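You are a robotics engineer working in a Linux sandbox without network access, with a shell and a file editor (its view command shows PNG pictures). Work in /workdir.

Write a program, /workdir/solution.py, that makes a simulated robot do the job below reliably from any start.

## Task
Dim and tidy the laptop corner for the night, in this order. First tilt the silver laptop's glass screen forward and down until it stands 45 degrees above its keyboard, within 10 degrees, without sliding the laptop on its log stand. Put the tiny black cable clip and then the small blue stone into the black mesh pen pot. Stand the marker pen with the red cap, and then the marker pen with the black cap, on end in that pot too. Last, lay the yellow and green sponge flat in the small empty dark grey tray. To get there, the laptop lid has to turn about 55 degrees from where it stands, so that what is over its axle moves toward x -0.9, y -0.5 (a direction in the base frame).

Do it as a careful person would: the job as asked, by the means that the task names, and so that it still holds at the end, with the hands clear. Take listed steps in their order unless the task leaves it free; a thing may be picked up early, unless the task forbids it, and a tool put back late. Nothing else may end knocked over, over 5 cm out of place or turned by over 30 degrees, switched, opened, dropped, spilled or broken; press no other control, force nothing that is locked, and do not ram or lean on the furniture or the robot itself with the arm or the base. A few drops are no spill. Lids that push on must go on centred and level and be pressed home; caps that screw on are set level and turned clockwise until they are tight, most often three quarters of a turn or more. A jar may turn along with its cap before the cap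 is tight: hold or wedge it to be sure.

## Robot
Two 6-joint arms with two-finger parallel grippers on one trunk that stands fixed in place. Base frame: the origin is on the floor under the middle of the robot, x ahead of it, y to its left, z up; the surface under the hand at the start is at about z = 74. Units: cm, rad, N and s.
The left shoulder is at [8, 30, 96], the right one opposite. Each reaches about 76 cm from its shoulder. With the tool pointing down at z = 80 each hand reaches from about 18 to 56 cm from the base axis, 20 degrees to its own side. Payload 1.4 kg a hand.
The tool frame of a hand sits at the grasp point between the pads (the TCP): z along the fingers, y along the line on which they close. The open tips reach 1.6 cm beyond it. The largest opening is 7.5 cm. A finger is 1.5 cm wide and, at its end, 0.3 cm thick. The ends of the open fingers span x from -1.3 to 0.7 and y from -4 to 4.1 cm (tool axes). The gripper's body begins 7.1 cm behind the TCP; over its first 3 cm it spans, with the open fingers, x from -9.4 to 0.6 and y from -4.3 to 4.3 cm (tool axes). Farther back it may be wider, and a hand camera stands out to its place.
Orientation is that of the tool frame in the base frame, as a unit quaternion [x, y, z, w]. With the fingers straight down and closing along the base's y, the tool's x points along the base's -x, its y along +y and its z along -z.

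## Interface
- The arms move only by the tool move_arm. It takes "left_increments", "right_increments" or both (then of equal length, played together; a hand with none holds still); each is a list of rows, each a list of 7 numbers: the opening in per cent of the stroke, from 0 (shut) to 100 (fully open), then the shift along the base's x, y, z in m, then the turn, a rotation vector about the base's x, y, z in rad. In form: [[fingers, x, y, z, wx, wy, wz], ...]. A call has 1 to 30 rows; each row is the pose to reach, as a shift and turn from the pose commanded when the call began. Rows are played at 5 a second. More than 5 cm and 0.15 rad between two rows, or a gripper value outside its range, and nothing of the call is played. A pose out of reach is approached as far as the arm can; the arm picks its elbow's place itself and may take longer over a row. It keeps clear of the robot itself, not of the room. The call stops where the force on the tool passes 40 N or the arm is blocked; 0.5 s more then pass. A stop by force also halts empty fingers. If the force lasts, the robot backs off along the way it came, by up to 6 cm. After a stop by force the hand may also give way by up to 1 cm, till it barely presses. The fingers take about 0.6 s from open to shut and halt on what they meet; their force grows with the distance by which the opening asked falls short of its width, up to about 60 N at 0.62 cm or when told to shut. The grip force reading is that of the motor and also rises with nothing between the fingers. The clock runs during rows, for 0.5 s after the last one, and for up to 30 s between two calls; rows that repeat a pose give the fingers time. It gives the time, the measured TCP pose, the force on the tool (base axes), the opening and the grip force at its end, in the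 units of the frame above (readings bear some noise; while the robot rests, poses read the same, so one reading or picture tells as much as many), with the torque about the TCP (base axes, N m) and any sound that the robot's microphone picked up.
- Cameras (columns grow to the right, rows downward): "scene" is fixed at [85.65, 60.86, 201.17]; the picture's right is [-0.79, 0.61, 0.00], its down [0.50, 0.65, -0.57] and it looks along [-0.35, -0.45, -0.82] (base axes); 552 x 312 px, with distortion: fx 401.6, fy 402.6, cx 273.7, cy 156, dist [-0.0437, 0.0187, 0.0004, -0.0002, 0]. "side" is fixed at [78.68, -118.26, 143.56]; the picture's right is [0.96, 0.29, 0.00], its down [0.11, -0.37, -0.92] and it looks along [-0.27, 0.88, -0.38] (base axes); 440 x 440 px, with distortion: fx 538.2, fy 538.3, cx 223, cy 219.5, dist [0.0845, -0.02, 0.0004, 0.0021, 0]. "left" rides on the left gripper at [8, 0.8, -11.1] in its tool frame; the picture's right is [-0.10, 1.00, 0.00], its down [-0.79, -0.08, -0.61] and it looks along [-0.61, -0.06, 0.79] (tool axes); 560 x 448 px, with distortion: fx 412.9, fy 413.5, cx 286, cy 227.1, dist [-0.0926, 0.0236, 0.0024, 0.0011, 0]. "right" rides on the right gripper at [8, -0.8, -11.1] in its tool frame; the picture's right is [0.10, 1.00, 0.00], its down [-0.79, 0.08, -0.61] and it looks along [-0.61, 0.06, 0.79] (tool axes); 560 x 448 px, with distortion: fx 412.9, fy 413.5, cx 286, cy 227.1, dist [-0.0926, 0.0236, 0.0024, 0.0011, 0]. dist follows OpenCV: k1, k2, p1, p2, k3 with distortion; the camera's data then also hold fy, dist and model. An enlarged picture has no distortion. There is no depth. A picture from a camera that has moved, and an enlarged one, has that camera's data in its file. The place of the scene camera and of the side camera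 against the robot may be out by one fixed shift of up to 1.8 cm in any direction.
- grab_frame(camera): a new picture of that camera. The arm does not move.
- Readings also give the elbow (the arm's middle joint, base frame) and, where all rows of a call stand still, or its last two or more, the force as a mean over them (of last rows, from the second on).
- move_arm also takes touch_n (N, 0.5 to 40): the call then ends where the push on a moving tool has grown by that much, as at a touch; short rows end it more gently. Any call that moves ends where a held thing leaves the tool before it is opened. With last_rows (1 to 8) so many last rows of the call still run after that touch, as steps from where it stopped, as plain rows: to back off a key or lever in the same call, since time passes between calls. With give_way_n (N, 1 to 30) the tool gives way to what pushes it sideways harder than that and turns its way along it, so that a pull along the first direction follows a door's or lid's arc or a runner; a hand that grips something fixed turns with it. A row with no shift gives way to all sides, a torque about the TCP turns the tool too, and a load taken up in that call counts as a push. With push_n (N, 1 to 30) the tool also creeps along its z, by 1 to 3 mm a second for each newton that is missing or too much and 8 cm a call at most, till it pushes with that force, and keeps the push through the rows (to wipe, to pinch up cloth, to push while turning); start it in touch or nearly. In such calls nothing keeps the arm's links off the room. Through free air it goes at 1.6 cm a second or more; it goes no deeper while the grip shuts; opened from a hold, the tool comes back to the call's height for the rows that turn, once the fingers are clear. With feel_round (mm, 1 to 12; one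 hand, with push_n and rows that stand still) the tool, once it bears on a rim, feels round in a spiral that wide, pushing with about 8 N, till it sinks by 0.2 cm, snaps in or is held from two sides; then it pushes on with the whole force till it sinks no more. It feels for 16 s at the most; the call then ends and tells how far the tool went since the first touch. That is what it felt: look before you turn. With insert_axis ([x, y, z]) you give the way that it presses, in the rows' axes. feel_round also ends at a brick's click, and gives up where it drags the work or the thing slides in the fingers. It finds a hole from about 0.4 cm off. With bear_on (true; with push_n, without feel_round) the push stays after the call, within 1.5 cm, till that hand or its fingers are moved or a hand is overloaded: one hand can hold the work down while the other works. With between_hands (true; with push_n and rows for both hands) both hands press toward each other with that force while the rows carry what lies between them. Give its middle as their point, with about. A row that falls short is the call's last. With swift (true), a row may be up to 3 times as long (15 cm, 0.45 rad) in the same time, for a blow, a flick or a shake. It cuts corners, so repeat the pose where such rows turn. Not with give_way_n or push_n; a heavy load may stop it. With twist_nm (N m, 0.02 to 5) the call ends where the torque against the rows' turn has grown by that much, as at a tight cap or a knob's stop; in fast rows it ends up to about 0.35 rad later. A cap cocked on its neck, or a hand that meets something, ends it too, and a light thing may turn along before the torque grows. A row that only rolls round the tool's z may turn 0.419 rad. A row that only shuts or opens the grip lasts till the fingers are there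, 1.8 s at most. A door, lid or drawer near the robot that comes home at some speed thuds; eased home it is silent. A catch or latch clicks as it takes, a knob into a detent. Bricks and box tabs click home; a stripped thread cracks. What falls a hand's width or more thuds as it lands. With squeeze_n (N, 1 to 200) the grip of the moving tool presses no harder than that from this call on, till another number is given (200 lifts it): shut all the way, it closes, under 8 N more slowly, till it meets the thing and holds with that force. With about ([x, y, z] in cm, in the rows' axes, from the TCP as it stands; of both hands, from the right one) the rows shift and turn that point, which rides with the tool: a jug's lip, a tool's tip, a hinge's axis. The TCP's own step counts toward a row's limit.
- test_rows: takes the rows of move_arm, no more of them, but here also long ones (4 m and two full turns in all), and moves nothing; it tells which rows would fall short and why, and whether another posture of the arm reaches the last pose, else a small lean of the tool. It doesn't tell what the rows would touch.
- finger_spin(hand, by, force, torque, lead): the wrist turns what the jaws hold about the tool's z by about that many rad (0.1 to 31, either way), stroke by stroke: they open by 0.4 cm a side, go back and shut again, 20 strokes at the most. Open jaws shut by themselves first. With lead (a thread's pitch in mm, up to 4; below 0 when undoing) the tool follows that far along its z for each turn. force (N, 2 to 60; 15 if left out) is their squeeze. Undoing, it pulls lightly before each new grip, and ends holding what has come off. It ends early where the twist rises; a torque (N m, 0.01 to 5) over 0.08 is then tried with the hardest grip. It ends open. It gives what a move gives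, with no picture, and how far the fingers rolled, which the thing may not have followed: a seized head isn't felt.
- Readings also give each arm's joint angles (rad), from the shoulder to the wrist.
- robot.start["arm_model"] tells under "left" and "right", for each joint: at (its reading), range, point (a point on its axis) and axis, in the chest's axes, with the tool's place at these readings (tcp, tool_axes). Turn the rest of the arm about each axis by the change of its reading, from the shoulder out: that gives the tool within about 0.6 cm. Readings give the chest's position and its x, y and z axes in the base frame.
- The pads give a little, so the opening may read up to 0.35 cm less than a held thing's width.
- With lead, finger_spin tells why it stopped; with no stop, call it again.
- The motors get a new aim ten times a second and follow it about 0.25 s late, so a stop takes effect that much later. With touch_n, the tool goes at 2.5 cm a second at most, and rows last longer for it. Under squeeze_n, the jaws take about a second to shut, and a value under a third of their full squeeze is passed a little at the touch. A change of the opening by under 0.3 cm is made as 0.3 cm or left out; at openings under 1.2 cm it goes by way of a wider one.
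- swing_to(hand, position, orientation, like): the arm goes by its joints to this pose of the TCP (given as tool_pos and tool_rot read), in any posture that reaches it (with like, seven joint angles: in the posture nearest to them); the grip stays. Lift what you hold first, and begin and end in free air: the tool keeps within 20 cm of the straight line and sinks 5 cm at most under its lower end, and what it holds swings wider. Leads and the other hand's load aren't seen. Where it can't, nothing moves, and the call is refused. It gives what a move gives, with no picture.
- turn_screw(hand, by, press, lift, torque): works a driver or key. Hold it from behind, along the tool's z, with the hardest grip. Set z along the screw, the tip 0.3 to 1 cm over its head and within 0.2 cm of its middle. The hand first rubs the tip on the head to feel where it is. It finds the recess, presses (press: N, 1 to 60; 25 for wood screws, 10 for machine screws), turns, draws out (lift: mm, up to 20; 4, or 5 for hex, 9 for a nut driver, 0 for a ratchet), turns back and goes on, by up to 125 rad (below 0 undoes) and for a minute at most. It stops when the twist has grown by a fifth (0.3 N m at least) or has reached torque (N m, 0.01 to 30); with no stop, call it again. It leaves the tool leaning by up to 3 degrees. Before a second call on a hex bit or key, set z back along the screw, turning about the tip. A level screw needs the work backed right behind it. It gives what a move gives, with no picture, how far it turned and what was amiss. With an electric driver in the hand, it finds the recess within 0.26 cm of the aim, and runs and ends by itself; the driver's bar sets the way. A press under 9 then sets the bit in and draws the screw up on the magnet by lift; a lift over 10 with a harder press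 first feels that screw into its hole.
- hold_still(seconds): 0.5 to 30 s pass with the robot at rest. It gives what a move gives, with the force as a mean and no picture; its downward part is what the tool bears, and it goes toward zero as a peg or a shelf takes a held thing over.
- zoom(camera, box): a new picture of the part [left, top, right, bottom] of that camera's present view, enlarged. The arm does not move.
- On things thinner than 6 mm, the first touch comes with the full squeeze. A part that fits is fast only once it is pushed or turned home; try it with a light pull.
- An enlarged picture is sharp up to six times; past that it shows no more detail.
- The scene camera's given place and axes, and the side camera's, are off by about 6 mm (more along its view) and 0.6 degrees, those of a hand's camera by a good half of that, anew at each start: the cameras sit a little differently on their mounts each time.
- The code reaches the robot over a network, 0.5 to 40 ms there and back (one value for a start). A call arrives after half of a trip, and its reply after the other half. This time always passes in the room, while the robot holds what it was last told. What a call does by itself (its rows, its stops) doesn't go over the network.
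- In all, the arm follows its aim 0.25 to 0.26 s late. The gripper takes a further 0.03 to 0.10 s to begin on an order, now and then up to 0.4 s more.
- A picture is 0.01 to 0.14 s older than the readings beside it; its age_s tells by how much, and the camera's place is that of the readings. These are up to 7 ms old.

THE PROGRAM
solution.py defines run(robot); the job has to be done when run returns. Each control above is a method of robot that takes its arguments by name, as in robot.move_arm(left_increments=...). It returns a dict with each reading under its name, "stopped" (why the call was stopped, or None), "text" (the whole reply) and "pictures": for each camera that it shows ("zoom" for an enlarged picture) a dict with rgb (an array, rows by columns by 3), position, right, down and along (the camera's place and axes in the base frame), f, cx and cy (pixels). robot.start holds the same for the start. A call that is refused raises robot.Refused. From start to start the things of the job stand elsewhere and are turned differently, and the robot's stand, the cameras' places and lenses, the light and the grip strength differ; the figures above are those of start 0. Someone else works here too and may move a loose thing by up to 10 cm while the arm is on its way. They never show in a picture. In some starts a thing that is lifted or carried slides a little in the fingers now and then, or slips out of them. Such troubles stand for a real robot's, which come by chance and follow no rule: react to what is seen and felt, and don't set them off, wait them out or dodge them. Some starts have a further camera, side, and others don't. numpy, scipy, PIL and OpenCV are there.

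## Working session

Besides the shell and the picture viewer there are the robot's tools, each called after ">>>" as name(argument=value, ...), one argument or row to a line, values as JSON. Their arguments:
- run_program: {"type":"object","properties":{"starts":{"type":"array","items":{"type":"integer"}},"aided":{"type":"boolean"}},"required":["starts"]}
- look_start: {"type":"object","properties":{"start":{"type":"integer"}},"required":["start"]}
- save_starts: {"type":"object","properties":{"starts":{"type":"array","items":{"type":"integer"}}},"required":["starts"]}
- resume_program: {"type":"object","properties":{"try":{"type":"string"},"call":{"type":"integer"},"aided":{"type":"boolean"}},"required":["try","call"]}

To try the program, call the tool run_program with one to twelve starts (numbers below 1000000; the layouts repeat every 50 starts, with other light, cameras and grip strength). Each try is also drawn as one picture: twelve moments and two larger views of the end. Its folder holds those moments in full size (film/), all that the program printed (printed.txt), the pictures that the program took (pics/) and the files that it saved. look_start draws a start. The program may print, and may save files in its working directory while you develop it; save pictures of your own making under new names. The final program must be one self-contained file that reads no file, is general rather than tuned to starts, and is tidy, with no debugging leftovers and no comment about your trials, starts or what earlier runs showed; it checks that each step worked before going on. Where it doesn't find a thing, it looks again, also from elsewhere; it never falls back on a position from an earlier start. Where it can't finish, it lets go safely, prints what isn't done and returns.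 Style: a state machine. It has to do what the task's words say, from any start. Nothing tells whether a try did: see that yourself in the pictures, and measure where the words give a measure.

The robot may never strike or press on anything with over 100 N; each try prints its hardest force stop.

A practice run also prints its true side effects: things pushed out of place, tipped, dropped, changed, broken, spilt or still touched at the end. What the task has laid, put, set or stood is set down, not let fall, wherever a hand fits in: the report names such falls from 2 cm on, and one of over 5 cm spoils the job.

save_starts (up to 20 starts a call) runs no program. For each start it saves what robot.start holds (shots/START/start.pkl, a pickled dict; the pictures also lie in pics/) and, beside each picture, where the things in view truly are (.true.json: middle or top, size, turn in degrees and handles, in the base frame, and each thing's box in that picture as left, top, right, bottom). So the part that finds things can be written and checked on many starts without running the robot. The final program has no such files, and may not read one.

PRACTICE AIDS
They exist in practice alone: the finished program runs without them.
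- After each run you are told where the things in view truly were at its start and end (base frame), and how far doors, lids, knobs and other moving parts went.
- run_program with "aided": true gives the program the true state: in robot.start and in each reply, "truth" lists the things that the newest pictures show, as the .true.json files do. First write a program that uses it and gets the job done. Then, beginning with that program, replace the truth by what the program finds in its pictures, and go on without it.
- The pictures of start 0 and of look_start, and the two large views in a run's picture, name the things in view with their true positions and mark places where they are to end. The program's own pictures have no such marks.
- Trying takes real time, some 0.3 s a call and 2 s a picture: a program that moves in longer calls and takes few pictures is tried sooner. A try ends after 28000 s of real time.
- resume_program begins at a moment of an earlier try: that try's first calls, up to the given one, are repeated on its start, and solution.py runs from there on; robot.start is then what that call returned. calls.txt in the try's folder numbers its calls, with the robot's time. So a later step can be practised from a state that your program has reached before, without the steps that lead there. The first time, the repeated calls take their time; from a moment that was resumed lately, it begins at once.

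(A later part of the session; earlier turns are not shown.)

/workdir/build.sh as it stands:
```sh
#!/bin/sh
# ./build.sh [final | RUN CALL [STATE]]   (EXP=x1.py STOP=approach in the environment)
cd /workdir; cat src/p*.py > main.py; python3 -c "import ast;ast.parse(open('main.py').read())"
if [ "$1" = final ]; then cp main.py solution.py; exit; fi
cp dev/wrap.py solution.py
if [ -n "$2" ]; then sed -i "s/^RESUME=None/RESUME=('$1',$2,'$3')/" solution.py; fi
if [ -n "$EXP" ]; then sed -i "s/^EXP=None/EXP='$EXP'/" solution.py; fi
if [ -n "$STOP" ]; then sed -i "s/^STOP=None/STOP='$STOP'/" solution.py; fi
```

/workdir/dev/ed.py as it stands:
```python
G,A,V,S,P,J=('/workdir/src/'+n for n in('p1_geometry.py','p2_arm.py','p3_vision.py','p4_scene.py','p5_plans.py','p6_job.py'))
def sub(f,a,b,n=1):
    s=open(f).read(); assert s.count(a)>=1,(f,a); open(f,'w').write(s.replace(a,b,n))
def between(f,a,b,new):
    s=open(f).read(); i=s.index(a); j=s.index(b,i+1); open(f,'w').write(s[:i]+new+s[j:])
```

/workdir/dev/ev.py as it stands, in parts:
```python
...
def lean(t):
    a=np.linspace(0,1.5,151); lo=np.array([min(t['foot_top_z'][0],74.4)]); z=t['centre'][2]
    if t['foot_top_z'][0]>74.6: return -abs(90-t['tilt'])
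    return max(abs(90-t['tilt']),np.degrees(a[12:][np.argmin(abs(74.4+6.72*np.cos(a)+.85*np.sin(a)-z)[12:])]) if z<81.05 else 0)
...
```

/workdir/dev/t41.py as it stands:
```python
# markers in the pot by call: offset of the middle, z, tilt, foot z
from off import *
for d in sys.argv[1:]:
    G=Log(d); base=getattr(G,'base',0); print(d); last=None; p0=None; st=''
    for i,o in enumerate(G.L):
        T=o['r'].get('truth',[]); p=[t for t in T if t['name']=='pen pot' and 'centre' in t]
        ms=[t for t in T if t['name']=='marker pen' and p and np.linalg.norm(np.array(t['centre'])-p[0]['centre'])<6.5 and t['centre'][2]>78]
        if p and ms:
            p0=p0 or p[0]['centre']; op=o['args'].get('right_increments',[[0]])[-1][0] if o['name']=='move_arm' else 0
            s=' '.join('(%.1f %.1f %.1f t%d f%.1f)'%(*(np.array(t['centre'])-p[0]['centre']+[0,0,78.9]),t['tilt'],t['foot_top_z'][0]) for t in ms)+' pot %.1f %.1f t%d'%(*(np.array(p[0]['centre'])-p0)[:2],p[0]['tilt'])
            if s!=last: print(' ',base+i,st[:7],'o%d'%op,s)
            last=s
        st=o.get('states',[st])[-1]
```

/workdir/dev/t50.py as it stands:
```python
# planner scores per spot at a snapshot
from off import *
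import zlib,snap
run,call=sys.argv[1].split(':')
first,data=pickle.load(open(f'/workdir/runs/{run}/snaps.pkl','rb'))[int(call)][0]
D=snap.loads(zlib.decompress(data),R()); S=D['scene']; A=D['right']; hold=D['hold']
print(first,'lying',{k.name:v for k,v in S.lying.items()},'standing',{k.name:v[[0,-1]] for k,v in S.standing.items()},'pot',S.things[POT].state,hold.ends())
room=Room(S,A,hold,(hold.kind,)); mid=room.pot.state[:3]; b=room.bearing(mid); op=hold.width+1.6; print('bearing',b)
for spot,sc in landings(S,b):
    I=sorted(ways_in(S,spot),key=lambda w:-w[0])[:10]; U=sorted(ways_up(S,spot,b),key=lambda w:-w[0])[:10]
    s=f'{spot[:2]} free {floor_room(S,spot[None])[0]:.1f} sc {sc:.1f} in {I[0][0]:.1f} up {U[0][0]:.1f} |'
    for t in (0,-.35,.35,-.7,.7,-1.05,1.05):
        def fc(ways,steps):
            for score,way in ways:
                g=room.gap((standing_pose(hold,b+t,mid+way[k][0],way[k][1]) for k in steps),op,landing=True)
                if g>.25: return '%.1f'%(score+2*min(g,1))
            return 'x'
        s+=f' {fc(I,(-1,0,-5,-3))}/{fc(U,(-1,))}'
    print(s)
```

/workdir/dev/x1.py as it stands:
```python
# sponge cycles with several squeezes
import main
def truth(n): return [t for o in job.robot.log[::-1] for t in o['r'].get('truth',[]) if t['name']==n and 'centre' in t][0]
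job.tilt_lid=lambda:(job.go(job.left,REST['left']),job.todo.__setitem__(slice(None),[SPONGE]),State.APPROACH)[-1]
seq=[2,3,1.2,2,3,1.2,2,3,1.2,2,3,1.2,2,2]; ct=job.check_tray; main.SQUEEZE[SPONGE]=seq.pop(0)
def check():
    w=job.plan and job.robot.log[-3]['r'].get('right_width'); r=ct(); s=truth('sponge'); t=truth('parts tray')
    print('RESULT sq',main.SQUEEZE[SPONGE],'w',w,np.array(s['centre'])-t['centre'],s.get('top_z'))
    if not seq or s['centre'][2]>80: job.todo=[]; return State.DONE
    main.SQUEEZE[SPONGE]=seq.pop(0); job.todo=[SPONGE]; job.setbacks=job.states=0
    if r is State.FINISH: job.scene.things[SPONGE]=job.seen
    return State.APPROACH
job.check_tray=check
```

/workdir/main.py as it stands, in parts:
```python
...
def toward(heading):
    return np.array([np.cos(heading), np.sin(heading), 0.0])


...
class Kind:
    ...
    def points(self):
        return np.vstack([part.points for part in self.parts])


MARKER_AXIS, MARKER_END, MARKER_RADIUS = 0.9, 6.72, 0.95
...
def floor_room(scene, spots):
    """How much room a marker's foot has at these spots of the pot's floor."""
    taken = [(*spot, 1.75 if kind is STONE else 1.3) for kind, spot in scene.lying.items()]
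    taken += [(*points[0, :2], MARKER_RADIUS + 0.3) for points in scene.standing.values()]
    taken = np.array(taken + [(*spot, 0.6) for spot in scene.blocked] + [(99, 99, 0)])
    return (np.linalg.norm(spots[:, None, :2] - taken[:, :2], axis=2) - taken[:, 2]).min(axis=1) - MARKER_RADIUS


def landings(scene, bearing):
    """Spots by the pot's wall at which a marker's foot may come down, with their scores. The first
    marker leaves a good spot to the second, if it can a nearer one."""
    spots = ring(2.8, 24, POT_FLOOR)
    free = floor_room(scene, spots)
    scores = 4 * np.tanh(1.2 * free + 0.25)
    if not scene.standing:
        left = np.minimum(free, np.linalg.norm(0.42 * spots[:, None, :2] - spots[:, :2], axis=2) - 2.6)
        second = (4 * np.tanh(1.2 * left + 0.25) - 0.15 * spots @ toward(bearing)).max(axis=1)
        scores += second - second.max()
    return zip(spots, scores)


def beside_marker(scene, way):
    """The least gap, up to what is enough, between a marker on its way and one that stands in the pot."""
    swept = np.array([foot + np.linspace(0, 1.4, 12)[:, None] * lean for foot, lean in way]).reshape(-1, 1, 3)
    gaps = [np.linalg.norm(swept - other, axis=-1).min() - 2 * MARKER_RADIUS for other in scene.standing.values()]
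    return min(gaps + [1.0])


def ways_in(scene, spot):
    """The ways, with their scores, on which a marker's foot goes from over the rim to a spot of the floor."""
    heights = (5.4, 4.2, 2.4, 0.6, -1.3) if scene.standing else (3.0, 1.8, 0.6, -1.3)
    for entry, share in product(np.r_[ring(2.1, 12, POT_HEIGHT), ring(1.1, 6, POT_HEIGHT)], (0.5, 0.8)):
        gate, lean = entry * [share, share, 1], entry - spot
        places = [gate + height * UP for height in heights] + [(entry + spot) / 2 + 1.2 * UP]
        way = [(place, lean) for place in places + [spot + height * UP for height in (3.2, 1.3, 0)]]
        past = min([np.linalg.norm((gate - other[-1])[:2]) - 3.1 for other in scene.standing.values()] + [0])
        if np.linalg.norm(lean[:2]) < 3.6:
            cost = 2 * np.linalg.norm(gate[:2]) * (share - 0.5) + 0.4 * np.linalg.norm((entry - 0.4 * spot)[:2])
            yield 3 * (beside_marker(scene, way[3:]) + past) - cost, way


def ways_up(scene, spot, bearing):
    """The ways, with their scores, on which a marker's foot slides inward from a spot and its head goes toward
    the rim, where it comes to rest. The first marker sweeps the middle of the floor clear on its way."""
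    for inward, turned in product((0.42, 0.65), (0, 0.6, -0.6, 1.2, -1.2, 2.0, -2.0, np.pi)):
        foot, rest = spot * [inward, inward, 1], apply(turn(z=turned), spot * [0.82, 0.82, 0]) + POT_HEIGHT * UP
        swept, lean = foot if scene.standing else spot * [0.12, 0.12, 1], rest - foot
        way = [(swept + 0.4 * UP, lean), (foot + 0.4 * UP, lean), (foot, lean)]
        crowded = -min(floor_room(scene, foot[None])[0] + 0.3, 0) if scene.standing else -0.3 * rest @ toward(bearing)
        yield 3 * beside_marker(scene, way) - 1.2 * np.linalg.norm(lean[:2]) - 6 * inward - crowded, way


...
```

```bash
cd /workdir && cat > /tmp/e.py <<'E'
from ed import *
between(P,'def beside_marker(','def ways_in(','''def beside_marker(scene, way):
    """What a marker's way scores by keeping clear of one that stands in the pot. A nudge does little harm."""
    swept = np.array([foot + np.linspace(0, 1.4, 12)[:, None] * lean for foot, lean in way]).reshape(-1, 1, 3)
    gaps = [np.linalg.norm(swept - other, axis=-1).min() - 2 * MARKER_RADIUS for other in scene.standing.values()]
    return min(gaps + [1.0]) + 2 * min(gaps + [0.0])


''')
sub(P,"yield 3 * (beside_marker(scene, way[3:]) + past) - cost, way","yield beside_marker(scene, way[3:]) + 3 * past - cost, way")
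sub(P,"[:2]) - 3.1 for other","[:2]) - 2.9 for other")
sub(P,"yield 3 * beside_marker(scene, way) - 1.2 * np.linalg.norm(lean[:2]) - 6 * inward - crowded, way","yield beside_marker(scene, way) - 0.8 * np.linalg.norm(lean[:2]) - 4 * inward - crowded, way")
sub(P,"product((0.42, 0.65), (0, 0.6","product((0.42, 0.65, 0.8), (0, 0.6")
sub(P,"(*points[0, :2], MARKER_RADIUS + 0.3)","(*points[0, :2], MARKER_RADIUS - 0.1)")
E
PYTHONPATH=dev python3 /tmp/e.py && ./build.sh && cd dev && sed -i 's/for t in (0,-.35,.35,-.7,.7,-1.05,1.05)/for t in (0,-.35,.35,-.7,.7)/; s/fc(U,(-1,))/fc(U,(-1,0))/' t50.py && python3 t50.py 033_start14:133 & cd /workdir/dev; sleep 2; time python3 t9.py 0 1 2 3 4 5 6 7 8 9 10 11 12 13 14 15 > /tmp/t9.txt; wait; cat /tmp/t9.txt
```

```text
offer lying {'blue stone': array([0.2, 1.8]), 'cable clip': array([-1.8,  0.2])} standing {'marker with the red cap': array([[ 0.52, -1.07,  0.79],
       [ 1.17, -3.35, 13.21]])} pot [ 60.25 -13.28  74.     0.19   0.  ] [[11.03 -0.    4.21]
 [-1.9   0.    0.53]]
bearing 0.29896095432391195
[2.8 0. ] free 0.5 sc 2.7 in 0.3 up -3.1 | 1.3/-2.5 1.5/-2.3 1.0/-4.3 1.7/-2.1 0.1/-3.3
[2.7  0.72] free 0.0 sc 1.1 in 0.5 up -2.9 | 1.3/-2.0 2.3/-2.2 1.2/-3.4 2.5/-1.5 0.7/-2.7
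[2.42 1.4 ] free -0.4 sc -1.1 in 0.8 up -3.1 | 2.1/-2.8 2.1/-1.2 1.6/-2.4 1.3/-1.1 1.1/-3.1
[1.98 1.98] free -0.9 sc -2.8 in 0.9 up -3.3 | 2.0/-1.7 1.8/-1.3 1.2/-2.3 2.9/-1.3 1.1/-3.3
[1.4  2.42] free -1.3 sc -3.5 in 1.0 up -3.7 | 1.9/-1.7 2.3/-1.7 2.5/-3.3 2.8/-1.7 1.5/-3.3
[0.72 2.7 ] free -1.7 sc -3.8 in 0.9 up -4.0 | 1.7/-2.0 2.0/-2.0 1.9/-2.0 2.4/-2.0 2.2/-2.5
[0.  2.8] free -1.7 sc -3.8 in 0.8 up -3.9 | 2.5/-1.9 1.7/-1.9 1.8/-1.9 2.1/-1.9 2.1/-2.4
[-0.72  2.7 ] free -1.4 sc -3.6 in 0.9 up -3.7 | 2.4/-1.7 2.7/-1.7 1.7/-1.7 2.9/-1.7 1.8/-2.5
[-1.4   2.42] free -1.0 sc -2.9 in 1.0 up -3.2 | 2.4/-1.2 2.8/-1.2 1.6/-1.2 3.0/-1.2 1.5/-1.4
[-1.98  1.98] free -0.5 sc -1.4 in 0.9 up -2.8 | 2.4/-0.8 2.7/-0.8 2.6/-0.8 2.9/-0.8 1.2/-0.8
[-2.42  1.4 ] free -0.9 sc -2.7 in 0.8 up -3.2 | 2.5/-1.2 2.8/-1.2 1.4/-1.2 2.8/-1.2 2.4/-1.2
[-2.7   0.72] free -1.2 sc -3.3 in 0.8 up -3.6 | 1.5/-1.6 2.0/-2.5 1.5/-1.6 2.8/-2.6 2.4/-1.6
[-2.8  0. ] free -1.2 sc -3.4 in 0.9 up -3.7 | 1.9/-1.7 2.4/-1.7 2.6/-1.7 2.9/-1.7 2.3/-1.7
[-2.7  -0.72] free -1.0 sc -2.9 in 0.8 up -3.5 | 2.1/-1.5 2.6/-1.5 1.6/-1.5 2.8/-1.5 2.4/-1.7
[-2.42 -1.4 ] free -0.5 sc -1.5 in 0.6 up -3.3 | 2.0/-1.3 2.6/-1.3 1.6/-2.0 2.6/-1.3 2.5/-2.3
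[-1.98 -1.98] free -0.1 sc 0.7 in 0.3 up -3.1 | 2.0/-1.9 2.3/-1.1 1.4/-2.3 2.3/-1.1 1.0/-2.3
[-1.4  -2.42] free 0.4 sc 2.5 in -0.2 up -3.4 | 1.8/-3.5 1.8/-1.6 1.2/-2.4 1.6/-1.4 0.8/-2.7
[-0.72 -2.7 ] free 0.3 sc 2.0 in -1.0 up -4.8 | 1.0/-3.4 0.1/-3.8 0.6/-4.1 0.9/-2.8 0.3/-4.6
[-0.  -2.8] free 0.0 sc 1.0 in -2.6 up -6.6 | -1.2/-5.3 -1.4/-6.8 -1.4/-6.6 -2.2/-5.3 -1.6/-6.8
[ 0.72 -2.7 ] free -0.2 sc 0.3 in -4.2 up -8.1 | -3.2/-7.5 x/-7.7 -3.5/-7.6 -4.3/-7.0 -3.6/-7.9
[ 1.4  -2.42] free -0.2 sc 0.1 in -4.0 up -8.1 | -3.5/x -3.4/-8.0 -3.3/x -3.1/-8.2 x/-7.2
[ 1.98 -1.98] free -0.1 sc 0.6 in -2.4 up -6.6 | -1.8/-6.9 x/-7.1 -1.9/x -1.6/-7.1 x/-6.0
[ 2.42 -1.4 ] free 0.1 sc 1.5 in -0.9 up -4.9 | 0.0/-5.9 -0.2/-5.9 -0.5/x -0.3/-4.7 x/-4.2
[ 2.7  -0.72] free 0.4 sc 2.5 in -0.2 up -3.8 | 1.1/-4.9 1.1/-3.2 0.7/-4.9 0.5/-2.9 x/-3.2
 0  | 6.5/t0.00 4.8/t1.53 r0.1 L12 best1.2 8s | 8.3/t0.14 6.3/t1.43 r1.2 L4 6s
 1  | 6.9/t0.42 5.0/t1.16 r0.5 L12 best0.9 7s | 6.8/t0.42 5.4/t0.98 r0.7 L0 3s
 2  | 5.5/t0.14 5.9/t1.51 r0.4 L9 best1.1 4s | RE 8.3/t0.14 6.6/t1.27 r1.1 L4 12s
 3  | 7.9/t0.14 5.7/t1.52 r0.2 L9 best1.2 5s | RE 8.6/t0.28 6.4/t1.21 r1.1 L4 8s
 4  | 7.8/t0.46 7.4/t1.32 r0.8 L9 best0.7 5s | 7.0/t0.14 6.0/t1.25 r0.7 L4 4s
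 5  | 5.8/t0.00 4.2/t1.62 r0.0 L9 best1.2 6s | 6.7/t0.42 6.7/t0.97 r1.2 L4 5s
 6  | 7.2/t0.00 5.4/t1.49 r0.3 L12 best1.0 5s | 8.6/t0.14 6.5/t1.36 r1.0 L4 5s
 7  | 6.7/t0.14 4.5/t1.39 r0.6 L12 best0.8 4s | 4.0/t0.14 4.7/t1.25 r0.8 L0 5s
 8  | 6.6/t0.14 5.9/t1.49 r0.8 L9 best0.9 9s | 7.0/t0.28 4.9/t1.32 r0.9 L0 3s
 9  | 8.5/t0.28 6.3/t1.36 r1.1 L9 best0.3 3s | RE 6.9/t0.14 4.5/t1.27 r0.3 L4 6s
10  | 6.9/t0.00 5.6/t1.56 r1.1 L9 best0.3 6s | RE 5.2/t0.14 4.3/t1.27 r0.2 L0 10s
11  | 7.3/t0.24 6.4/t1.51 r0.8 L9 best0.6 8s | 7.2/t0.00 5.8/t1.41 r0.6 L0 6s
12  | 7.2/t0.14 5.7/t1.57 r1.1 L9 best0.6 5s | RE 5.9/t0.14 3.8/t1.41 r0.6 L0 7s
13  | 7.2/t0.28 4.8/t1.47 r-0.0 L9 best1.3 5s | 8.0/t0.28 6.6/t1.11 r1.3 L4 4s
14  | 9.1/t0.14 6.9/t1.52 r0.9 L9 best0.5 4s | 6.1/t0.42 5.5/t1.02 r0.5 L4 5s
15  | 7.0/t0.00 4.7/t1.52 r0.1 L9 best1.3 5s | 8.9/t0.14 6.7/t1.26 r1.3 L4 4s
real	1m34.127s
user	3m5.248s
sys	0m0.450s
```

```bash
cd /workdir && cat > /tmp/e.py <<'E'
from ed import *
sub(P,'''        left = np.minimum(free, np.linalg.norm(0.42 * spots[:, None, :2] - spots[:, :2], axis=2) - 2.6)
        second = (4 * np.tanh(1.2 * left + 0.25) - 0.15 * spots @ toward(bearing)).max(axis=1)
''','''        left = np.minimum(free, np.linalg.norm(spots[:, None] - spots, axis=2) - 2.4)
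        second = (2.5 * np.tanh(1.2 * left + 0.25) - 0.15 * spots @ toward(bearing)).max(axis=1)
''')
E
PYTHONPATH=dev python3 /tmp/e.py && ./build.sh
```

```text
(no output)
```

>>> run_program(
  starts=[24,25,26,29,31,34],
  aided=true,
)

```text
start 24: the program ran to its end; ended at 494 s after 183 calls; force stops 0; side effects: none; picture: runs/034_start24/film.png
truly, at the start (base frame, cm): laptop lid middle [59.0, 27.9, 95.8], turned to 100.1 degrees (shut 0.0, open 125.0); cable clip middle [28.6, -32.6, 75.1], turned 16.0 degrees; pen pot middle [57.0, -7.0, 78.9], turned -90.0 degrees; blue stone middle [40.0, -10.1, 75.2], turned 64.0 degrees; marker pen middle [45.2, -26.3, 74.9], turned -67.0 degrees; pen pot top [57.0, -7.0, 74.4], turned -90.0 degrees; marker pen middle [46.0, -10.0, 74.9], turned -90.0 degrees; sponge middle [33.8, -19.7, 75.6]; parts tray top [56.0, -22.0, 74.3], turned -90.0 degrees; laptop function key middle [40.8, 30.1, 84.2], slid to -0.0 (shut 0.0, open 0.2); laptop control key middle [39.7, 32.0, 84.2], slid to -0.0 (shut 0.0, open 0.2); laptop shift key middle [42.1, 32.1, 84.2], slid to -0.0 (shut 0.0, open 0.2); laptop alt key middle [41.9, 28.2, 84.2], slid to -0.0 (shut 0.0, open 0.2); laptop z key middle [43.8, 29.3, 84.2], slid to -0.0 (shut 0.0, open 0.2); laptop a key middle [44.6, 32.3, 84.2], slid to -0.0 (shut 0.0, open 0.2); laptop caps key middle [43.5, 34.2, 84.2], slid to -0.0 (shut 0.0, open 0.2)
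truly, at the end (base frame, cm): laptop lid middle [50.4, 23.0, 92.7], turned to 45.4 degrees (shut 0.0, open 125.0); cable clip middle [54.7, -7.1, 75.5], turned -76.0 degrees; pen pot middle [56.9, -6.2, 78.9], turned -93.0 degrees; blue stone middle [58.0, -7.4, 75.6], turned 52.0 degrees; marker pen middle [56.2, -4.3, 81.2], turned 87.0 degrees; pen pot top [56.9, -6.2, 74.4], turned -93.0 degrees; marker pen middle [59.0, -5.2, 81.1], turned -15.0 degrees; sponge middle [55.4, -21.9, 76.0]; parts tray top [56.0, -22.0, 74.3], turned -90.0 degrees; laptop control key middle [39.7, 32.0, 84.2], slid to -0.0 (shut 0.0, open 0.2); laptop shift key middle [42.1, 32.1, 84.2], slid to -0.0 (shut 0.0, open 0.2); laptop function key middle [40.8, 30.1, 84.2], slid to -0.0 (shut 0.0, open 0.2); laptop alt key middle [41.9, 28.2, 84.2], slid to -0.0 (shut 0.0, open 0.2); laptop q key middle [46.4, 33.3, 84.2], slid to -0.0 (shut 0.0, open 0.2); computer mouse middle [41.5, -53.1, 76.1], turned -92.0 degrees; computer mouse scroll wheel middle [44.2, -52.9, 76.7], turned to -0.0 degrees (shut 0.0, open 360.0)
truly, parts that move: laptop lid turns from 0 (shut) to 125 (open) degrees: 100.1 at the start, 45.4 to 100.1 on the way, 45.4 at the end; laptop function key slides from 0 (shut) to 2 (open) mm: -0 at the start, -0 to -0 on the way, -0 at the end; laptop control key slides from 0 (shut) to 2 (open) mm: -0 at the start, -0 to -0 on the way, -0 at the end; laptop shift key slides from 0 (shut) to 2 (open) mm: -0 at the start, -0 to -0 on the way, -0 at the end; laptop alt key slides from 0 (shut) to 2 (open) mm: -0 at the start, -0 to -0 on the way, -0 at the end; laptop z key slides from 0 (shut) to 2 (open) mm: -0 at the start, -0 to -0 on the way, -0 at the end; laptop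 a key slides from 0 (shut) to 2 (open) mm: -0 at the start, -0 to -0 on the way, -0 at the end; laptop caps key slides from 0 (shut) to 2 (open) mm: -0 at the start, -0 to -0 on the way, -0 at the end
{'OPENBLAS_NUM_THREADS': '1', 'OMP_NUM_THREADS': '1'} 2
Setback in APPROACH: the cable clip is not where it was
cpu 123 calls 184 MB 384

start 25: the program ran to its end; ended at 495 s after 184 calls; force stops 0; side effects: none; picture: runs/034_start25/film.png
truly, at the start (base frame, cm): laptop lid middle [54.0, 27.9, 95.8], turned to 100.1 degrees (shut 0.0, open 125.0); cable clip middle [35.5, -10.7, 75.1], turned 56.0 degrees; pen pot middle [52.0, -7.0, 78.9], turned -90.0 degrees; blue stone middle [22.9, -3.9, 75.2], turned -6.0 degrees; marker pen middle [33.6, -36.4, 74.9], turned 30.0 degrees; pen pot top [52.0, -7.0, 74.4], turned -90.0 degrees; marker pen middle [41.8, -11.2, 74.9], turned -94.0 degrees; sponge middle [28.4, -21.4, 75.6]; parts tray top [50.1, -21.3, 74.3], turned -97.0 degrees; laptop control key middle [34.7, 32.0, 84.2], slid to -0.0 (shut 0.0, open 0.2); laptop function key middle [35.8, 30.1, 84.2], slid to -0.0 (shut 0.0, open 0.2); laptop alt key middle [36.9, 28.2, 84.2], slid to -0.0 (shut 0.0, open 0.2); laptop shift key middle [37.1, 32.1, 84.2], slid to -0.0 (shut 0.0, open 0.2); laptop z key middle [38.8, 29.3, 84.2], slid to -0.0 (shut 0.0, open 0.2); laptop caps key middle [38.5, 34.2, 84.2], slid to -0.0 (shut 0.0, open 0.2); laptop a key middle [39.6, 32.3, 84.2], slid to -0.0 (shut 0.0, open 0.2)
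truly, at the end (base frame, cm): laptop lid middle [45.7, 23.1, 93.0], turned to 47.5 degrees (shut 0.0, open 125.0); cable clip middle [49.9, -8.0, 75.5], turned 67.0 degrees; pen pot middle [52.0, -6.8, 78.9], turned -90.0 degrees; blue stone middle [53.2, -5.2, 75.6], turned -9.0 degrees; marker pen middle [54.0, -6.9, 81.1], turned -153.0 degrees; pen pot top [52.0, -6.8, 74.4], turned -90.0 degrees; marker pen middle [50.2, -5.6, 81.2], turned 138.0 degrees; sponge middle [49.7, -21.5, 76.0]; parts tray top [50.1, -21.3, 74.3], turned -97.0 degrees; computer mouse middle [36.5, -53.1, 76.1], turned -92.0 degrees; computer mouse scroll wheel middle [39.2, -52.9, 76.7], turned to -0.0 degrees (shut 0.0, open 360.0); charging pad middle [46.2, -45.0, 74.5], turned -90.0 degrees; laptop space key middle [40.7, 21.6, 84.2], slid to -0.0 (shut 0.0, open 0.2); parts tray middle [50.1, -21.3, 74.8], turned -97.0 degrees; laptop middle [42.9, 19.5, 83.5], turned -60.0 degrees; log laptop stand middle [42.1, 19.9, 78.4], turned -60.0 degrees
truly, parts that move: laptop lid turns from 0 (shut) to 125 (open) degrees: 100.1 at the start, 47.5 to 100.1 on the way, 47.5 at the end; laptop control key slides from 0 (shut) to 2 (open) mm: -0 at the start, -0 to -0 on the way, -0 at the end; laptop function key slides from 0 (shut) to 2 (open) mm: -0 at the start, -0 to -0 on the way, -0 at the end; laptop alt key slides from 0 (shut) to 2 (open) mm: -0 at the start, -0 to -0 on the way, -0 at the end; laptop shift key slides from 0 (shut) to 2 (open) mm: -0 at the start, -0 to -0 on the way, -0 at the end; laptop z key slides from 0 (shut) to 2 (open) mm: -0 at the start, -0 to -0 on the way, -0 at the end; laptop caps key slides from 0 (shut) to 2 (open) mm: -0 at the start,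 -0 to -0 on the way, -0 at the end; laptop a key slides from 0 (shut) to 2 (open) mm: -0 at the start, -0 to -0 on the way, -0 at the end
{'OPENBLAS_NUM_THREADS': '1', 'OMP_NUM_THREADS': '1'} 2
Setback in APPROACH: the marker with the red cap is not where it was
cpu 111 calls 185 MB 391

start 26: the program ran to its end; ended at 655 s after 240 calls; force stops 0; side effects: none; picture: runs/034_start26/film.png
truly, at the start (base frame, cm): laptop lid middle [64.0, 27.9, 95.8], turned to 100.1 degrees (shut 0.0, open 125.0); cable clip middle [42.3, -20.1, 75.1], turned 173.0 degrees; pen pot middle [59.1, -12.9, 78.9], turned 122.0 degrees; blue stone middle [39.5, -3.2, 75.2], turned -91.0 degrees; marker pen middle [40.4, -32.0, 74.9], turned -100.0 degrees; pen pot top [59.1, -12.9, 74.4], turned 122.0 degrees; marker pen middle [46.6, -8.2, 74.9], turned -67.0 degrees; sponge middle [35.3, -11.2, 75.6]; parts tray top [55.5, -27.0, 74.3], turned 98.0 degrees; laptop control key middle [44.7, 32.0, 84.2], slid to -0.0 (shut 0.0, open 0.2); laptop function key middle [45.8, 30.1, 84.2], slid to -0.0 (shut 0.0, open 0.2); laptop alt key middle [46.9, 28.2, 84.2], slid to -0.0 (shut 0.0, open 0.2); laptop shift key middle [47.1, 32.1, 84.2], slid to -0.0 (shut 0.0, open 0.2); laptop z key middle [48.8, 29.3, 84.2], slid to -0.0 (shut 0.0, open 0.2); laptop caps key middle [48.5, 34.2, 84.2], slid to -0.0 (shut 0.0, open 0.2); laptop a key middle [49.6, 32.3, 84.2], slid to -0.0 (shut 0.0, open 0.2)
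truly, at the end (base frame, cm): laptop lid middle [55.3, 22.9, 92.5], turned to 44.0 degrees (shut 0.0, open 125.0); cable clip middle [59.6, -15.1, 75.5], turned 134.0 degrees; pen pot middle [59.4, -12.8, 78.9], turned 123.0 degrees; blue stone middle [59.5, -10.8, 75.6], turned -178.0 degrees; marker pen middle [60.8, -13.2, 81.1], turned 7.0 degrees; pen pot top [59.4, -12.8, 74.4], turned 123.0 degrees; marker pen middle [57.4, -13.3, 81.1], turned -175.0 degrees; sponge middle [55.3, -26.6, 76.0]; parts tray top [55.5, -27.0, 74.3], turned 98.0 degrees; laptop shift key middle [47.1, 32.1, 84.2], slid to -0.0 (shut 0.0, open 0.2); computer mouse middle [46.5, -53.1, 76.1], turned -92.0 degrees; computer mouse scroll wheel middle [49.2, -52.9, 76.7], turned to -0.0 degrees (shut 0.0, open 360.0); parts tray middle [55.5, -27.0, 74.8], turned 98.0 degrees; charging pad middle [56.2, -45.0, 74.5], turned -90.0 degrees; laptop three key middle [55.5, 30.6, 84.2], slid to -0.0 (shut 0.0, open 0.2); laptop space key middle [50.7, 21.6, 84.2], slid to -0.0 (shut 0.0, open 0.2)
truly, parts that move: laptop lid turns from 0 (shut) to 125 (open) degrees: 100.1 at the start, 44 to 100.1 on the way, 44 at the end; laptop control key slides from 0 (shut) to 2 (open) mm: -0 at the start, -0 to -0 on the way, -0 at the end; laptop function key slides from 0 (shut) to 2 (open) mm: -0 at the start, -0 to -0 on the way, -0 at the end; laptop alt key slides from 0 (shut) to 2 (open) mm: -0 at the start, -0 to -0 on the way, -0 at the end; laptop shift key slides from 0 (shut) to 2 (open) mm: -0 at the start, -0 to -0 on the way, -0 at the end; laptop z key slides from 0 (shut) to 2 (open) mm: -0 at the start, -0 to -0 on the way, -0 at the end; laptop caps key slides from 0 (shut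) to 2 (open) mm: -0 at the start, -0 to -0 on the way, -0 at the end; laptop a key slides from 0 (shut) to 2 (open) mm: -0 at the start, -0 to -0 on the way, -0 at the end
{'OPENBLAS_NUM_THREADS': '1', 'OMP_NUM_THREADS': '1'} 2
Setback in GRASP: stopped in row 7 (right hand): the held thing left the tool; the commanded pose is now the measured one
Setback in APPROACH: the marker with the red cap is not where it was
Setback in GRASP: stopped in row 8 (right hand): the held thing left the tool; the commanded pose is now the measured one
cpu 150 calls 241 MB 451

start 29: the program ran to its end; ended at 508 s after 192 calls; force stops 0; side effects: none; picture: runs/034_start29/film.png
truly, at the start (base frame, cm): laptop lid middle [64.0, 27.9, 95.8], turned to 100.1 degrees (shut 0.0, open 125.0); cable clip middle [36.1, -27.5, 75.1], turned 44.0 degrees; pen pot middle [59.1, -9.2, 78.9], turned -177.0 degrees; blue stone middle [33.4, -10.1, 75.2], turned -25.0 degrees; marker pen middle [46.8, -33.0, 74.9], turned 81.0 degrees; pen pot top [59.1, -9.2, 74.4], turned -177.0 degrees; marker pen middle [51.0, -10.0, 74.9], turned -90.0 degrees; sponge middle [42.7, -9.6, 75.6]; parts tray top [58.7, -30.4, 74.3], turned -108.0 degrees; laptop control key middle [44.7, 32.0, 84.2], slid to -0.0 (shut 0.0, open 0.2); laptop function key middle [45.8, 30.1, 84.2], slid to -0.0 (shut 0.0, open 0.2); laptop alt key middle [46.9, 28.2, 84.2], slid to -0.0 (shut 0.0, open 0.2); laptop shift key middle [47.1, 32.1, 84.2], slid to -0.0 (shut 0.0, open 0.2); laptop z key middle [48.8, 29.3, 84.2], slid to -0.0 (shut 0.0, open 0.2); laptop caps key middle [48.5, 34.2, 84.2], slid to -0.0 (shut 0.0, open 0.2); laptop a key middle [49.6, 32.3, 84.2], slid to -0.0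 (shut 0.0, open 0.2)
truly, at the end (base frame, cm): laptop lid middle [55.5, 23.0, 92.8], turned to 45.7 degrees (shut 0.0, open 125.0); cable clip middle [57.3, -9.6, 75.2], turned 23.0 degrees; pen pot middle [59.3, -9.0, 78.9], turned -178.0 degrees; blue stone middle [60.6, -10.3, 75.6], turned -155.0 degrees; marker pen middle [60.7, -9.6, 80.9], turned -39.0 degrees; pen pot top [59.3, -9.0, 74.4], turned -178.0 degrees; marker pen middle [60.3, -7.1, 81.1], turned -18.0 degrees; sponge middle [58.3, -30.6, 76.0]; parts tray top [58.7, -30.4, 74.3], turned -108.0 degrees; laptop shift key middle [47.1, 32.1, 84.2], slid to -0.0 (shut 0.0, open 0.2); computer mouse middle [46.5, -53.1, 76.1], turned -92.0 degrees; computer mouse scroll wheel middle [49.2, -52.9, 76.7], turned to -0.0 degrees (shut 0.0, open 360.0); charging pad middle [56.2, -45.0, 74.5], turned -90.0 degrees; parts tray middle [58.7, -30.4, 74.8], turned -108.0 degrees; laptop space key middle [50.7, 21.6, 84.2], slid to -0.0 (shut 0.0, open 0.2); laptop middle [52.9, 19.5, 83.5], turned -60.0 degrees
truly, parts that move: laptop lid turns from 0 (shut) to 125 (open) degrees: 100.1 at the start, 45.7 to 100.1 on the way, 45.7 at the end; laptop control key slides from 0 (shut) to 2 (open) mm: -0 at the start, -0 to -0 on the way, -0 at the end; laptop function key slides from 0 (shut) to 2 (open) mm: -0 at the start, -0 to -0 on the way, -0 at the end; laptop alt key slides from 0 (shut) to 2 (open) mm: -0 at the start, -0 to -0 on the way, -0 at the end; laptop shift key slides from 0 (shut) to 2 (open) mm: -0 at the start, -0 to -0 on the way, -0 at the end; laptop z key slides from 0 (shut) to 2 (open) mm: -0 at the start, -0 to -0 on the way, -0 at the end; laptop caps key slides from 0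 (shut) to 2 (open) mm: -0 at the start, -0 to -0 on the way, -0 at the end; laptop a key slides from 0 (shut) to 2 (open) mm: -0 at the start, -0 to -0 on the way, -0 at the end
{'OPENBLAS_NUM_THREADS': '1', 'OMP_NUM_THREADS': '1'} 2
Setback in GRASP: stopped in row 6 (right hand): the held thing left the tool; the commanded pose is now the measured one
cpu 109 calls 193 MB 385

start 31: the program ran to its end; ended at 673 s after 256 calls; force stops 0; side effects: none; picture: runs/034_start31/film.png
truly, at the start (base frame, cm): laptop lid middle [59.0, 32.9, 95.8], turned to 100.1 degrees (shut 0.0, open 125.0); cable clip middle [38.9, -12.9, 75.1], turned 105.0 degrees; pen pot middle [54.2, -3.2, 78.9], turned -178.0 degrees; blue stone middle [32.8, 0.3, 75.2], turned -60.0 degrees; marker pen middle [34.0, -19.7, 74.9], turned -176.0 degrees; pen pot top [54.2, -3.2, 74.4], turned -178.0 degrees; marker pen middle [47.1, -6.9, 74.9], turned 86.0 degrees; sponge middle [30.2, -9.5, 75.6]; parts tray top [55.2, -26.0, 74.3], turned 76.0 degrees; laptop control key middle [39.7, 37.0, 84.2], slid to -0.0 (shut 0.0, open 0.2); laptop shift key middle [42.1, 37.1, 84.2], slid to -0.0 (shut 0.0, open 0.2); laptop a key middle [44.6, 37.3, 84.2], slid to -0.0 (shut 0.0, open 0.2); laptop function key middle [40.8, 35.1, 84.2], slid to -0.0 (shut 0.0, open 0.2); charging pad middle [51.2, -40.0, 74.5], turned -90.0 degrees; parts tray middle [55.2, -26.0, 74.8], turned 76.0 degrees; computer mouse scroll wheel middle [44.2, -47.9, 76.7], turned to -0.0 degrees (shut 0.0, open 360.0)
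truly, at the end (base frame, cm): laptop lid middle [50.8, 28.2, 93.1], turned to 48.3 degrees (shut 0.0, open 125.0); cable clip middle [52.9, -2.1, 75.5], turned -179.0 degrees; pen pot middle [54.3, -3.0, 78.9], turned -176.0 degrees; blue stone middle [55.6, -4.6, 75.6], turned -8.0 degrees; marker pen middle [54.8, -1.7, 81.1], turned 27.0 degrees; pen pot top [54.3, -3.0, 74.4], turned -176.0 degrees; marker pen middle [51.7, -3.2, 81.1], turned -33.0 degrees; sponge middle [34.7, -27.2, 75.6]; parts tray top [55.2, -26.0, 74.3], turned 76.0 degrees; laptop shift key middle [42.1, 37.1, 84.2], slid to -0.0 (shut 0.0, open 0.2); computer mouse middle [41.5, -48.1, 76.1], turned -92.0 degrees; computer mouse scroll wheel middle [44.2, -47.9, 76.7], turned to -0.0 degrees (shut 0.0, open 360.0); laptop space key middle [45.7, 26.6, 84.2], slid to -0.0 (shut 0.0, open 0.2); charging pad middle [51.2, -40.0, 74.5], turned -90.0 degrees; laptop middle [47.9, 24.5, 83.5], turned -60.0 degrees; laptop b key middle [48.2, 26.7, 84.2], slid to -0.0 (shut 0.0, open 0.2)
truly, parts that move: laptop lid turns from 0 (shut) to 125 (open) degrees: 100.1 at the start, 48.3 to 100.1 on the way, 48.3 at the end; laptop control key slides from 0 (shut) to 2 (open) mm: -0 at the start, -0 to -0 on the way, -0 at the end; laptop shift key slides from 0 (shut) to 2 (open) mm: -0 at the start, -0 to -0 on the way, -0 at the end; laptop a key slides from 0 (shut) to 2 (open) mm: -0 at the start, -0 to -0 on the way, -0 at the end; laptop function key slides from 0 (shut) to 2 (open) mm: -0 at the start, -0 to -0 on the way, -0 at the end; computer mouse scroll wheel turns from 0 (shut) to 360 (open) degrees: -0 at the start, -0 to -0 on the way, -0 at the end; laptop z key slides from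 0 (shut) to 2 (open) mm: -0 at the start, -0 to -0 on the way, -0 at the end; laptop s key slides from 0 (shut) to 2 (open) mm: -0 at the start, -0 to -0 on the way, -0 at the end
{'OPENBLAS_NUM_THREADS': '1', 'OMP_NUM_THREADS': '1'} 2
Setback in APPROACH: the blue stone is not where it was
Setback in AIM: the tray is not where it was
Setback in AIM: the tray is not where it was
Setback in AIM: the tray is not where it was
Setback in AIM: the tray is not where it was
Setback in AIM: the tray is not where it was
Setback in AIM: the tray is not where it was
Setback in AIM: the tray is not where it was
Setback in AIM: the tray is not where it was
Setback in AIM: the tray is not where it was
[247 t651] finish [247 t651] set_down Not done: lay the sponge in the tray.
cpu 148 calls 257 MB 387

start 34: the program ran to its end; ended at 500 s after 181 calls; force stops 0; side effects: none; picture: runs/034_start34/film.png
truly, at the start (base frame, cm): laptop lid middle [59.0, 27.9, 95.8], turned to 100.1 degrees (shut 0.0, open 125.0); cable clip middle [27.9, -29.3, 75.1], turned 26.0 degrees; pen pot middle [57.0, -7.0, 78.9], turned -90.0 degrees; blue stone middle [30.3, -3.8, 75.2], turned -142.0 degrees; marker pen middle [37.6, -30.2, 74.9], turned 62.0 degrees; pen pot top [57.0, -7.0, 74.4], turned -90.0 degrees; marker pen middle [47.3, -16.1, 74.9], turned -17.0 degrees; sponge middle [32.4, -12.8, 75.6]; parts tray top [53.5, -30.8, 74.3], turned 92.0 degrees; laptop function key middle [40.8, 30.1, 84.2], slid to -0.0 (shut 0.0, open 0.2); laptop control key middle [39.7, 32.0, 84.2], slid to -0.0 (shut 0.0, open 0.2); laptop alt key middle [41.9, 28.2, 84.2], slid to -0.0 (shut 0.0, open 0.2); laptop shift key middle [42.1, 32.1, 84.2], slid to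 -0.0 (shut 0.0, open 0.2); laptop z key middle [43.8, 29.3, 84.2], slid to -0.0 (shut 0.0, open 0.2); laptop a key middle [44.6, 32.3, 84.2], slid to -0.0 (shut 0.0, open 0.2); laptop caps key middle [43.5, 34.2, 84.2], slid to -0.0 (shut 0.0, open 0.2)
truly, at the end (base frame, cm): laptop lid middle [50.5, 23.0, 92.8], turned to 45.8 degrees (shut 0.0, open 125.0); cable clip middle [56.1, -6.8, 75.2], turned -158.0 degrees; pen pot middle [58.3, -5.9, 78.9], turned -94.0 degrees; blue stone middle [58.0, -4.2, 75.8], turned -149.0 degrees; marker pen middle [58.5, -7.2, 80.6], turned -147.0 degrees; pen pot top [58.3, -5.9, 74.4], turned -94.0 degrees; marker pen middle [57.3, -5.0, 80.8], turned 102.0 degrees; sponge middle [32.4, -12.8, 75.6]; parts tray top [53.5, -30.8, 74.3], turned 92.0 degrees; laptop right key middle [52.9, 9.2, 84.2], slid to -0.0 (shut 0.0, open 0.2); laptop up key middle [54.7, 10.3, 84.2], slid to -0.0 (shut 0.0, open 0.2); laptop down key middle [51.8, 11.1, 84.2], slid to -0.0 (shut 0.0, open 0.2); midi keyboard pad two middle [66.7, -2.5, 81.1], slid to -0.0 (shut 0.0, open 0.2); laptop slash key middle [53.6, 12.2, 84.2], slid to -0.0 (shut 0.0, open 0.2); laptop enter key middle [56.1, 12.3, 84.2], slid to -0.0 (shut 0.0, open 0.2); midi keyboard pad one middle [66.7, 2.3, 81.1], slid to -0.0 (shut 0.0, open 0.2)
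truly, parts that move: laptop lid turns from 0 (shut) to 125 (open) degrees: 100.1 at the start, 45.8 to 100.1 on the way, 45.8 at the end; laptop function key slides from 0 (shut) to 2 (open) mm: -0 at the start, -0 to -0 on the way, -0 at the end; laptop control key slides from 0 (shut) to 2 (open) mm: -0 at the start, -0 to -0 on the way, -0 at the end; laptop alt key slides from 0 (shut) to 2 (open) mm: -0 at the start, -0 to -0 on the way, -0 at the end; laptop shift key slides from 0 (shut) to 2 (open) mm: -0 at the start, -0 to -0 on the way, -0 at the end; laptop z key slides from 0 (shut) to 2 (open) mm: -0 at the start, -0 to -0 on the way, -0 at the end; laptop a key slides from 0 (shut) to 2 (open) mm: -0 at the start, -0 to -0 on the way, -0 at the end; laptop caps key slides from 0 (shut) to 2 (open) mm: -0 at the start, -0 to -0 on the way, -0 at the end
{'OPENBLAS_NUM_THREADS': '1', 'OMP_NUM_THREADS': '1'} 2
Setback in STAND: the marker with the black cap did not get into the pot
Setback in CHECK_POT: there is no clear way
Setback in SEARCH: there is no clear way
Setback in SEARCH: there is no clear way
Setback in SEARCH: there is no clear way
Setback in SEARCH: there is no clear way
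Setback in SEARCH: there is no clear way
Setback in SEARCH: there is no clear way
Setback in SEARCH: there is no clear way
Setback in FINISH: there is no clear way
Not done: stand the marker with the black cap in the pot.
Not done: lay the sponge in the tray.
cpu 137 calls 182 MB 354
```

```bash
cd /workdir/dev && python3 ev.py 034_start{24,25,26,29,31,34}; for s in 24 25 26 29 31; do grep -oE "short [-0-9.]+" ../runs/034_start$s/trace.txt | tr '\n' ' '; echo; done; tail -22 ../runs/034_start34/trace.txt; python3 t41.py 034_start34;  tail -14 ../runs/034_start31/trace.txt | head -6; cat t40.py
```

```text
034_24 lid 45.4 pot moved 0.8 | clip [1. -2.1] z75.5 | stone [1.1 1.2] z75.6 | pen [-1.9 -0.8] z81.2 lean 5 foot 74.3 | pen [-1.1 2. ] z81.1 lean 2 foot 74.3 | sponge [-0.6 0.1 1.2] 77.6
034_25 lid 47.5 pot moved 0.2 | clip [1.2 -2.1] z75.5 | stone [-1.6 1.2] z75.6 | pen [0.1 2. ] z81.1 lean 14 foot 74.3 | pen [-1.2 -1.8] z81.2 lean 3 foot 74.3 | sponge [-0.4 -0.2 1.2] 77.6
034_26 lid 44.0 pot moved 0.3 | clip [-2.  1.1] z75.5 | stone [1.6 -1.2] z75.6 | pen [-1.1 -1. ] z81.1 lean 0 foot 74.4 | pen [0.7 1.9] z81.1 lean 4 foot 74.3 | sponge [-0.2 0.4 1.2] 77.6
034_29 lid 45.7 pot moved 0.3 | clip [2. 0.5] z75.2 | stone [-1.3 1.3] z75.6 | pen [-1.4 0.6] z80.9 lean 23 foot 74.1 | pen [-1.1 -1.9] z81.1 lean 0 foot 74.4 | sponge [-0.4 -0.2 1.2] 77.6
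034_31 lid 48.3 pot moved 0.2 | clip [1.3 -1. ] z75.5 | stone [-1.2 1.7] z75.6 | pen [-0.6 -1.3] z81.1 lean 0 foot 74.4 | pen [2.6 0. ] z81.1 lean 1 foot 74.3 | sponge [-20.5 -1.2  0.8] 77.2
034_34 lid 45.8 pot moved 1.7 | clip [1.1 -2.1] z75.2 | stone [-1.7 -0.4] z75.8 | pen [1.3 0.3] z80.6 lean 31 foot 74.1 | pen [-0.8 -1.1] z80.8 lean 26 foot 74.1 | sponge [-21.1 18.  0.8] 77.2
short -0.16 short 0.16 
short 0.23 short 0.1 
short 0.09 short 0.3 
short 0.07 short 0.04 
short 0.2 short 0.82 
pot 0.87 [ 0.21 -0.32  0.  ] held 0.82 [-0.14  0.23 -0.46  0.   -0.02]
[133 t362] stand short 2.68 spot [-2.42  1.4   0.4 ] lean [0.03 1.48 9.4 ] score -4.0
[143 t392] offer pot 0.92 [0.48 0.32 0.  ] held 0.81 [ 0.19  0.1   0.11 -0.02  0.  ]
[145 t399] stand short 13.47 spot [ 0.72 -2.7   0.4 ] lean [-0.9   3.35  9.4 ] score -4.5
Setback in STAND: the marker with the black cap did not get into the pot
[149 t408] recover [151 t415] aim [153 t424] offer align 0.92 [ 1.23 -1.87 -1.2 ]
pot 0.87 [ 0.06 -0.42  0.  ] held 0.89 [-0.22 -0.24  0.24  0.01 -0.01]
[156 t433] stand short 2.47 spot [-1.98  1.98  0.4 ] lean [-0.34  0.34  9.4 ] score -5.2
[166 t463] offer pot 0.88 [0.58 0.75 0.  ] held 0.92 [ 0.25 -0.03 -0.11 -0.   -0.02]
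[168 t470] stand short 0.36 spot [-1.4  -2.42  0.4 ] lean [-0.74  2.89  9.4 ] score -4.8
ends [-0.49 -0.93  0.78 -1.56  2.88 13.62]
[181 t494] check_pot Setback in CHECK_POT: there is no clear way
[181 t494] recover [181 t494] search Setback in SEARCH: there is no clear way
[181 t494] recover [181 t494] search Setback in SEARCH: there is no clear way
[181 t494] recover [181 t494] search Setback in SEARCH: there is no clear way
[181 t494] recover [181 t494] search Setback in SEARCH: there is no clear way
[181 t494] recover [181 t494] search Setback in SEARCH: there is no clear way
[181 t494] recover [181 t494] search Setback in SEARCH: there is no clear way
[181 t494] recover [181 t494] search Setback in SEARCH: there is no clear way
[181 t494] finish Setback in FINISH: there is no clear way
Not done: stand the marker with the black cap in the pot.
Not done: lay the sponge in the tray.
034_start34
  104 stand o0 (2.2 -0.4 84.1 t91 f77.2) pot 0.0 0.0 t0
  105 stand o0 (2.1 -0.4 82.2 t92 f75.3) pot 0.3 -0.1 t0
  106 stand o0 (2.1 -0.3 81.2 t92 f74.4) pot 0.3 -0.1 t0
  107 stand o0 (0.9 -0.8 81.2 t85 f74.3) pot 0.3 -0.1 t0
  108 stand o0 (0.8 -0.7 81.2 t85 f74.3) pot 0.3 -0.1 t0
  109 stand o0 (1.5 -0.6 81.2 t84 f74.3) pot 0.3 -0.1 t0
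  110 stand o0 (1.8 -0.6 81.2 t85 f74.3) pot 0.3 -0.1 t0
  112 stand o80 (1.5 -0.7 81.2 t88 f74.4) pot 0.3 -0.1 t0
  113 stand o80 (1.2 -0.5 81.1 t90 f74.4) pot 0.3 -0.1 t0
  139 stand o0 (1.2 -0.5 81.1 t90 f74.4) (-1.6 1.8 84.3 t87 f77.4) pot 0.3 -0.1 t0
  140 stand o0 (1.1 -0.6 81.1 t90 f74.4) (-1.6 1.8 83.9 t87 f77.0) pot 0.8 0.3 t0
  143 stand o0 (1.2 -0.6 81.1 t90 f74.4) pot 0.7 0.3 t0
  147 stand o0 (1.7 -0.3 81.2 t85 f74.4) pot 0.7 0.3 t0
  148 stand o0 (1.3 -0.5 81.2 t89 f74.4) pot 0.7 0.3 t0
  149 stand o0 (-0.4 -0.2 80.6 t106 f74.1) pot 0.7 0.3 t0
  160 stand o0 (-0.4 -0.2 80.6 t107 f74.1) pot 0.7 0.3 t0
  161 stand o0 (-0.3 -0.5 80.6 t109 f74.1) pot 0.7 0.3 t0
  162 stand o0 (-0.3 -0.5 80.6 t109 f74.1) (-1.6 1.3 84.6 t86 f77.7) pot 0.7 0.3 t0
  163 stand o0 (-0.3 -0.5 80.6 t109 f74.1) (-1.8 1.2 83.8 t87 f76.9) pot 1.2 0.6 t0
  164 stand o0 (-0.4 -0.5 80.6 t109 f74.1) (-1.9 1.2 83.7 t87 f76.9) pot 1.3 0.6 t0
  166 stand o0 (-0.3 -0.5 80.6 t110 f74.1) pot 1.0 0.6 t0
  172 stand o0 (-0.3 -0.6 80.6 t110 f74.1) pot 1.0 0.6 t0
  173 stand o0 (0.2 -1.3 80.6 t114 f74.1) pot 1.0 0.6 t0
  174 stand o0 (0.5 -1.5 80.7 t114 f74.1) (-1.9 -0.3 83.9 t104 f77.1) pot 1.0 0.6 t0
  175 stand o0 (0.2 -1.4 80.6 t114 f74.1) (-1.8 -0.3 81.8 t104 f75.0) pot 1.0 0.6 t0
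  176 stand o0 (0.2 -1.4 80.6 t114 f74.1) (-1.6 -0.3 81.0 t104 f74.2) pot 1.0 0.6 t0
  177 stand o0 (0.2 -1.3 80.6 t114 f74.1) (-1.2 0.3 81.1 t104 f74.2) pot 1.0 0.6 t0
  178 stand o0 (0.2 -1.3 80.6 t113 f74.1) (-1.3 0.2 81.0 t104 f74.2) pot 1.2 0.8 t0
  179 stand o46 (0.2 -1.3 80.6 t113 f74.1) (-1.3 0.7 80.9 t109 f74.2) pot 1.2 0.8 t0
  180 stand o46 (0.2 -1.3 80.6 t113 f74.1) (-1.0 0.9 80.8 t108 f74.1) pot 1.2 0.8 t0
 [-0.72  0.35 14.3 ]]
standing marker with the black cap 0.58 [[-1.56 -0.48  0.8 ]
 [-3.42  0.19 13.28]]
Done: stand the marker with the black cap in the pot.
[162 t458] approach [166 t468] grasp [171 t480] aim Setback in AIM: the tray is not where it was
[175 t490] recover [176 t491] search [180 t500] aim Setback in AIM: the tray is not where it was
# frames at which a thing was not confirmed: RUN:FRAME:KINDindex
from off import *
ims=[]
for a in sys.argv[1:]:
    d,i,k=a.split(':'); i=int(i); G=Log(d); v=G.view(i); K=dict(r=RED_MARKER,b=BLACK_MARKER,c=CLIP,s=STONE,p=POT,t=TRAY,g=SPONGE)[k]; t=G.things(i)[K]
    s=t.copy(); q=fit(s,[v],NEARBY); print(a,'sees',round(v.sees(t),2),'q',round(q,2),t.state,s.state-t.state,[(x['centre'],x.get('yaw')) for x in G.truth(i) if x['name']==NAMES[K] and 'centre' in x])
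    ims.append(draw(v,[t,s],a[4:]))
sheet(ims,3,1)
```

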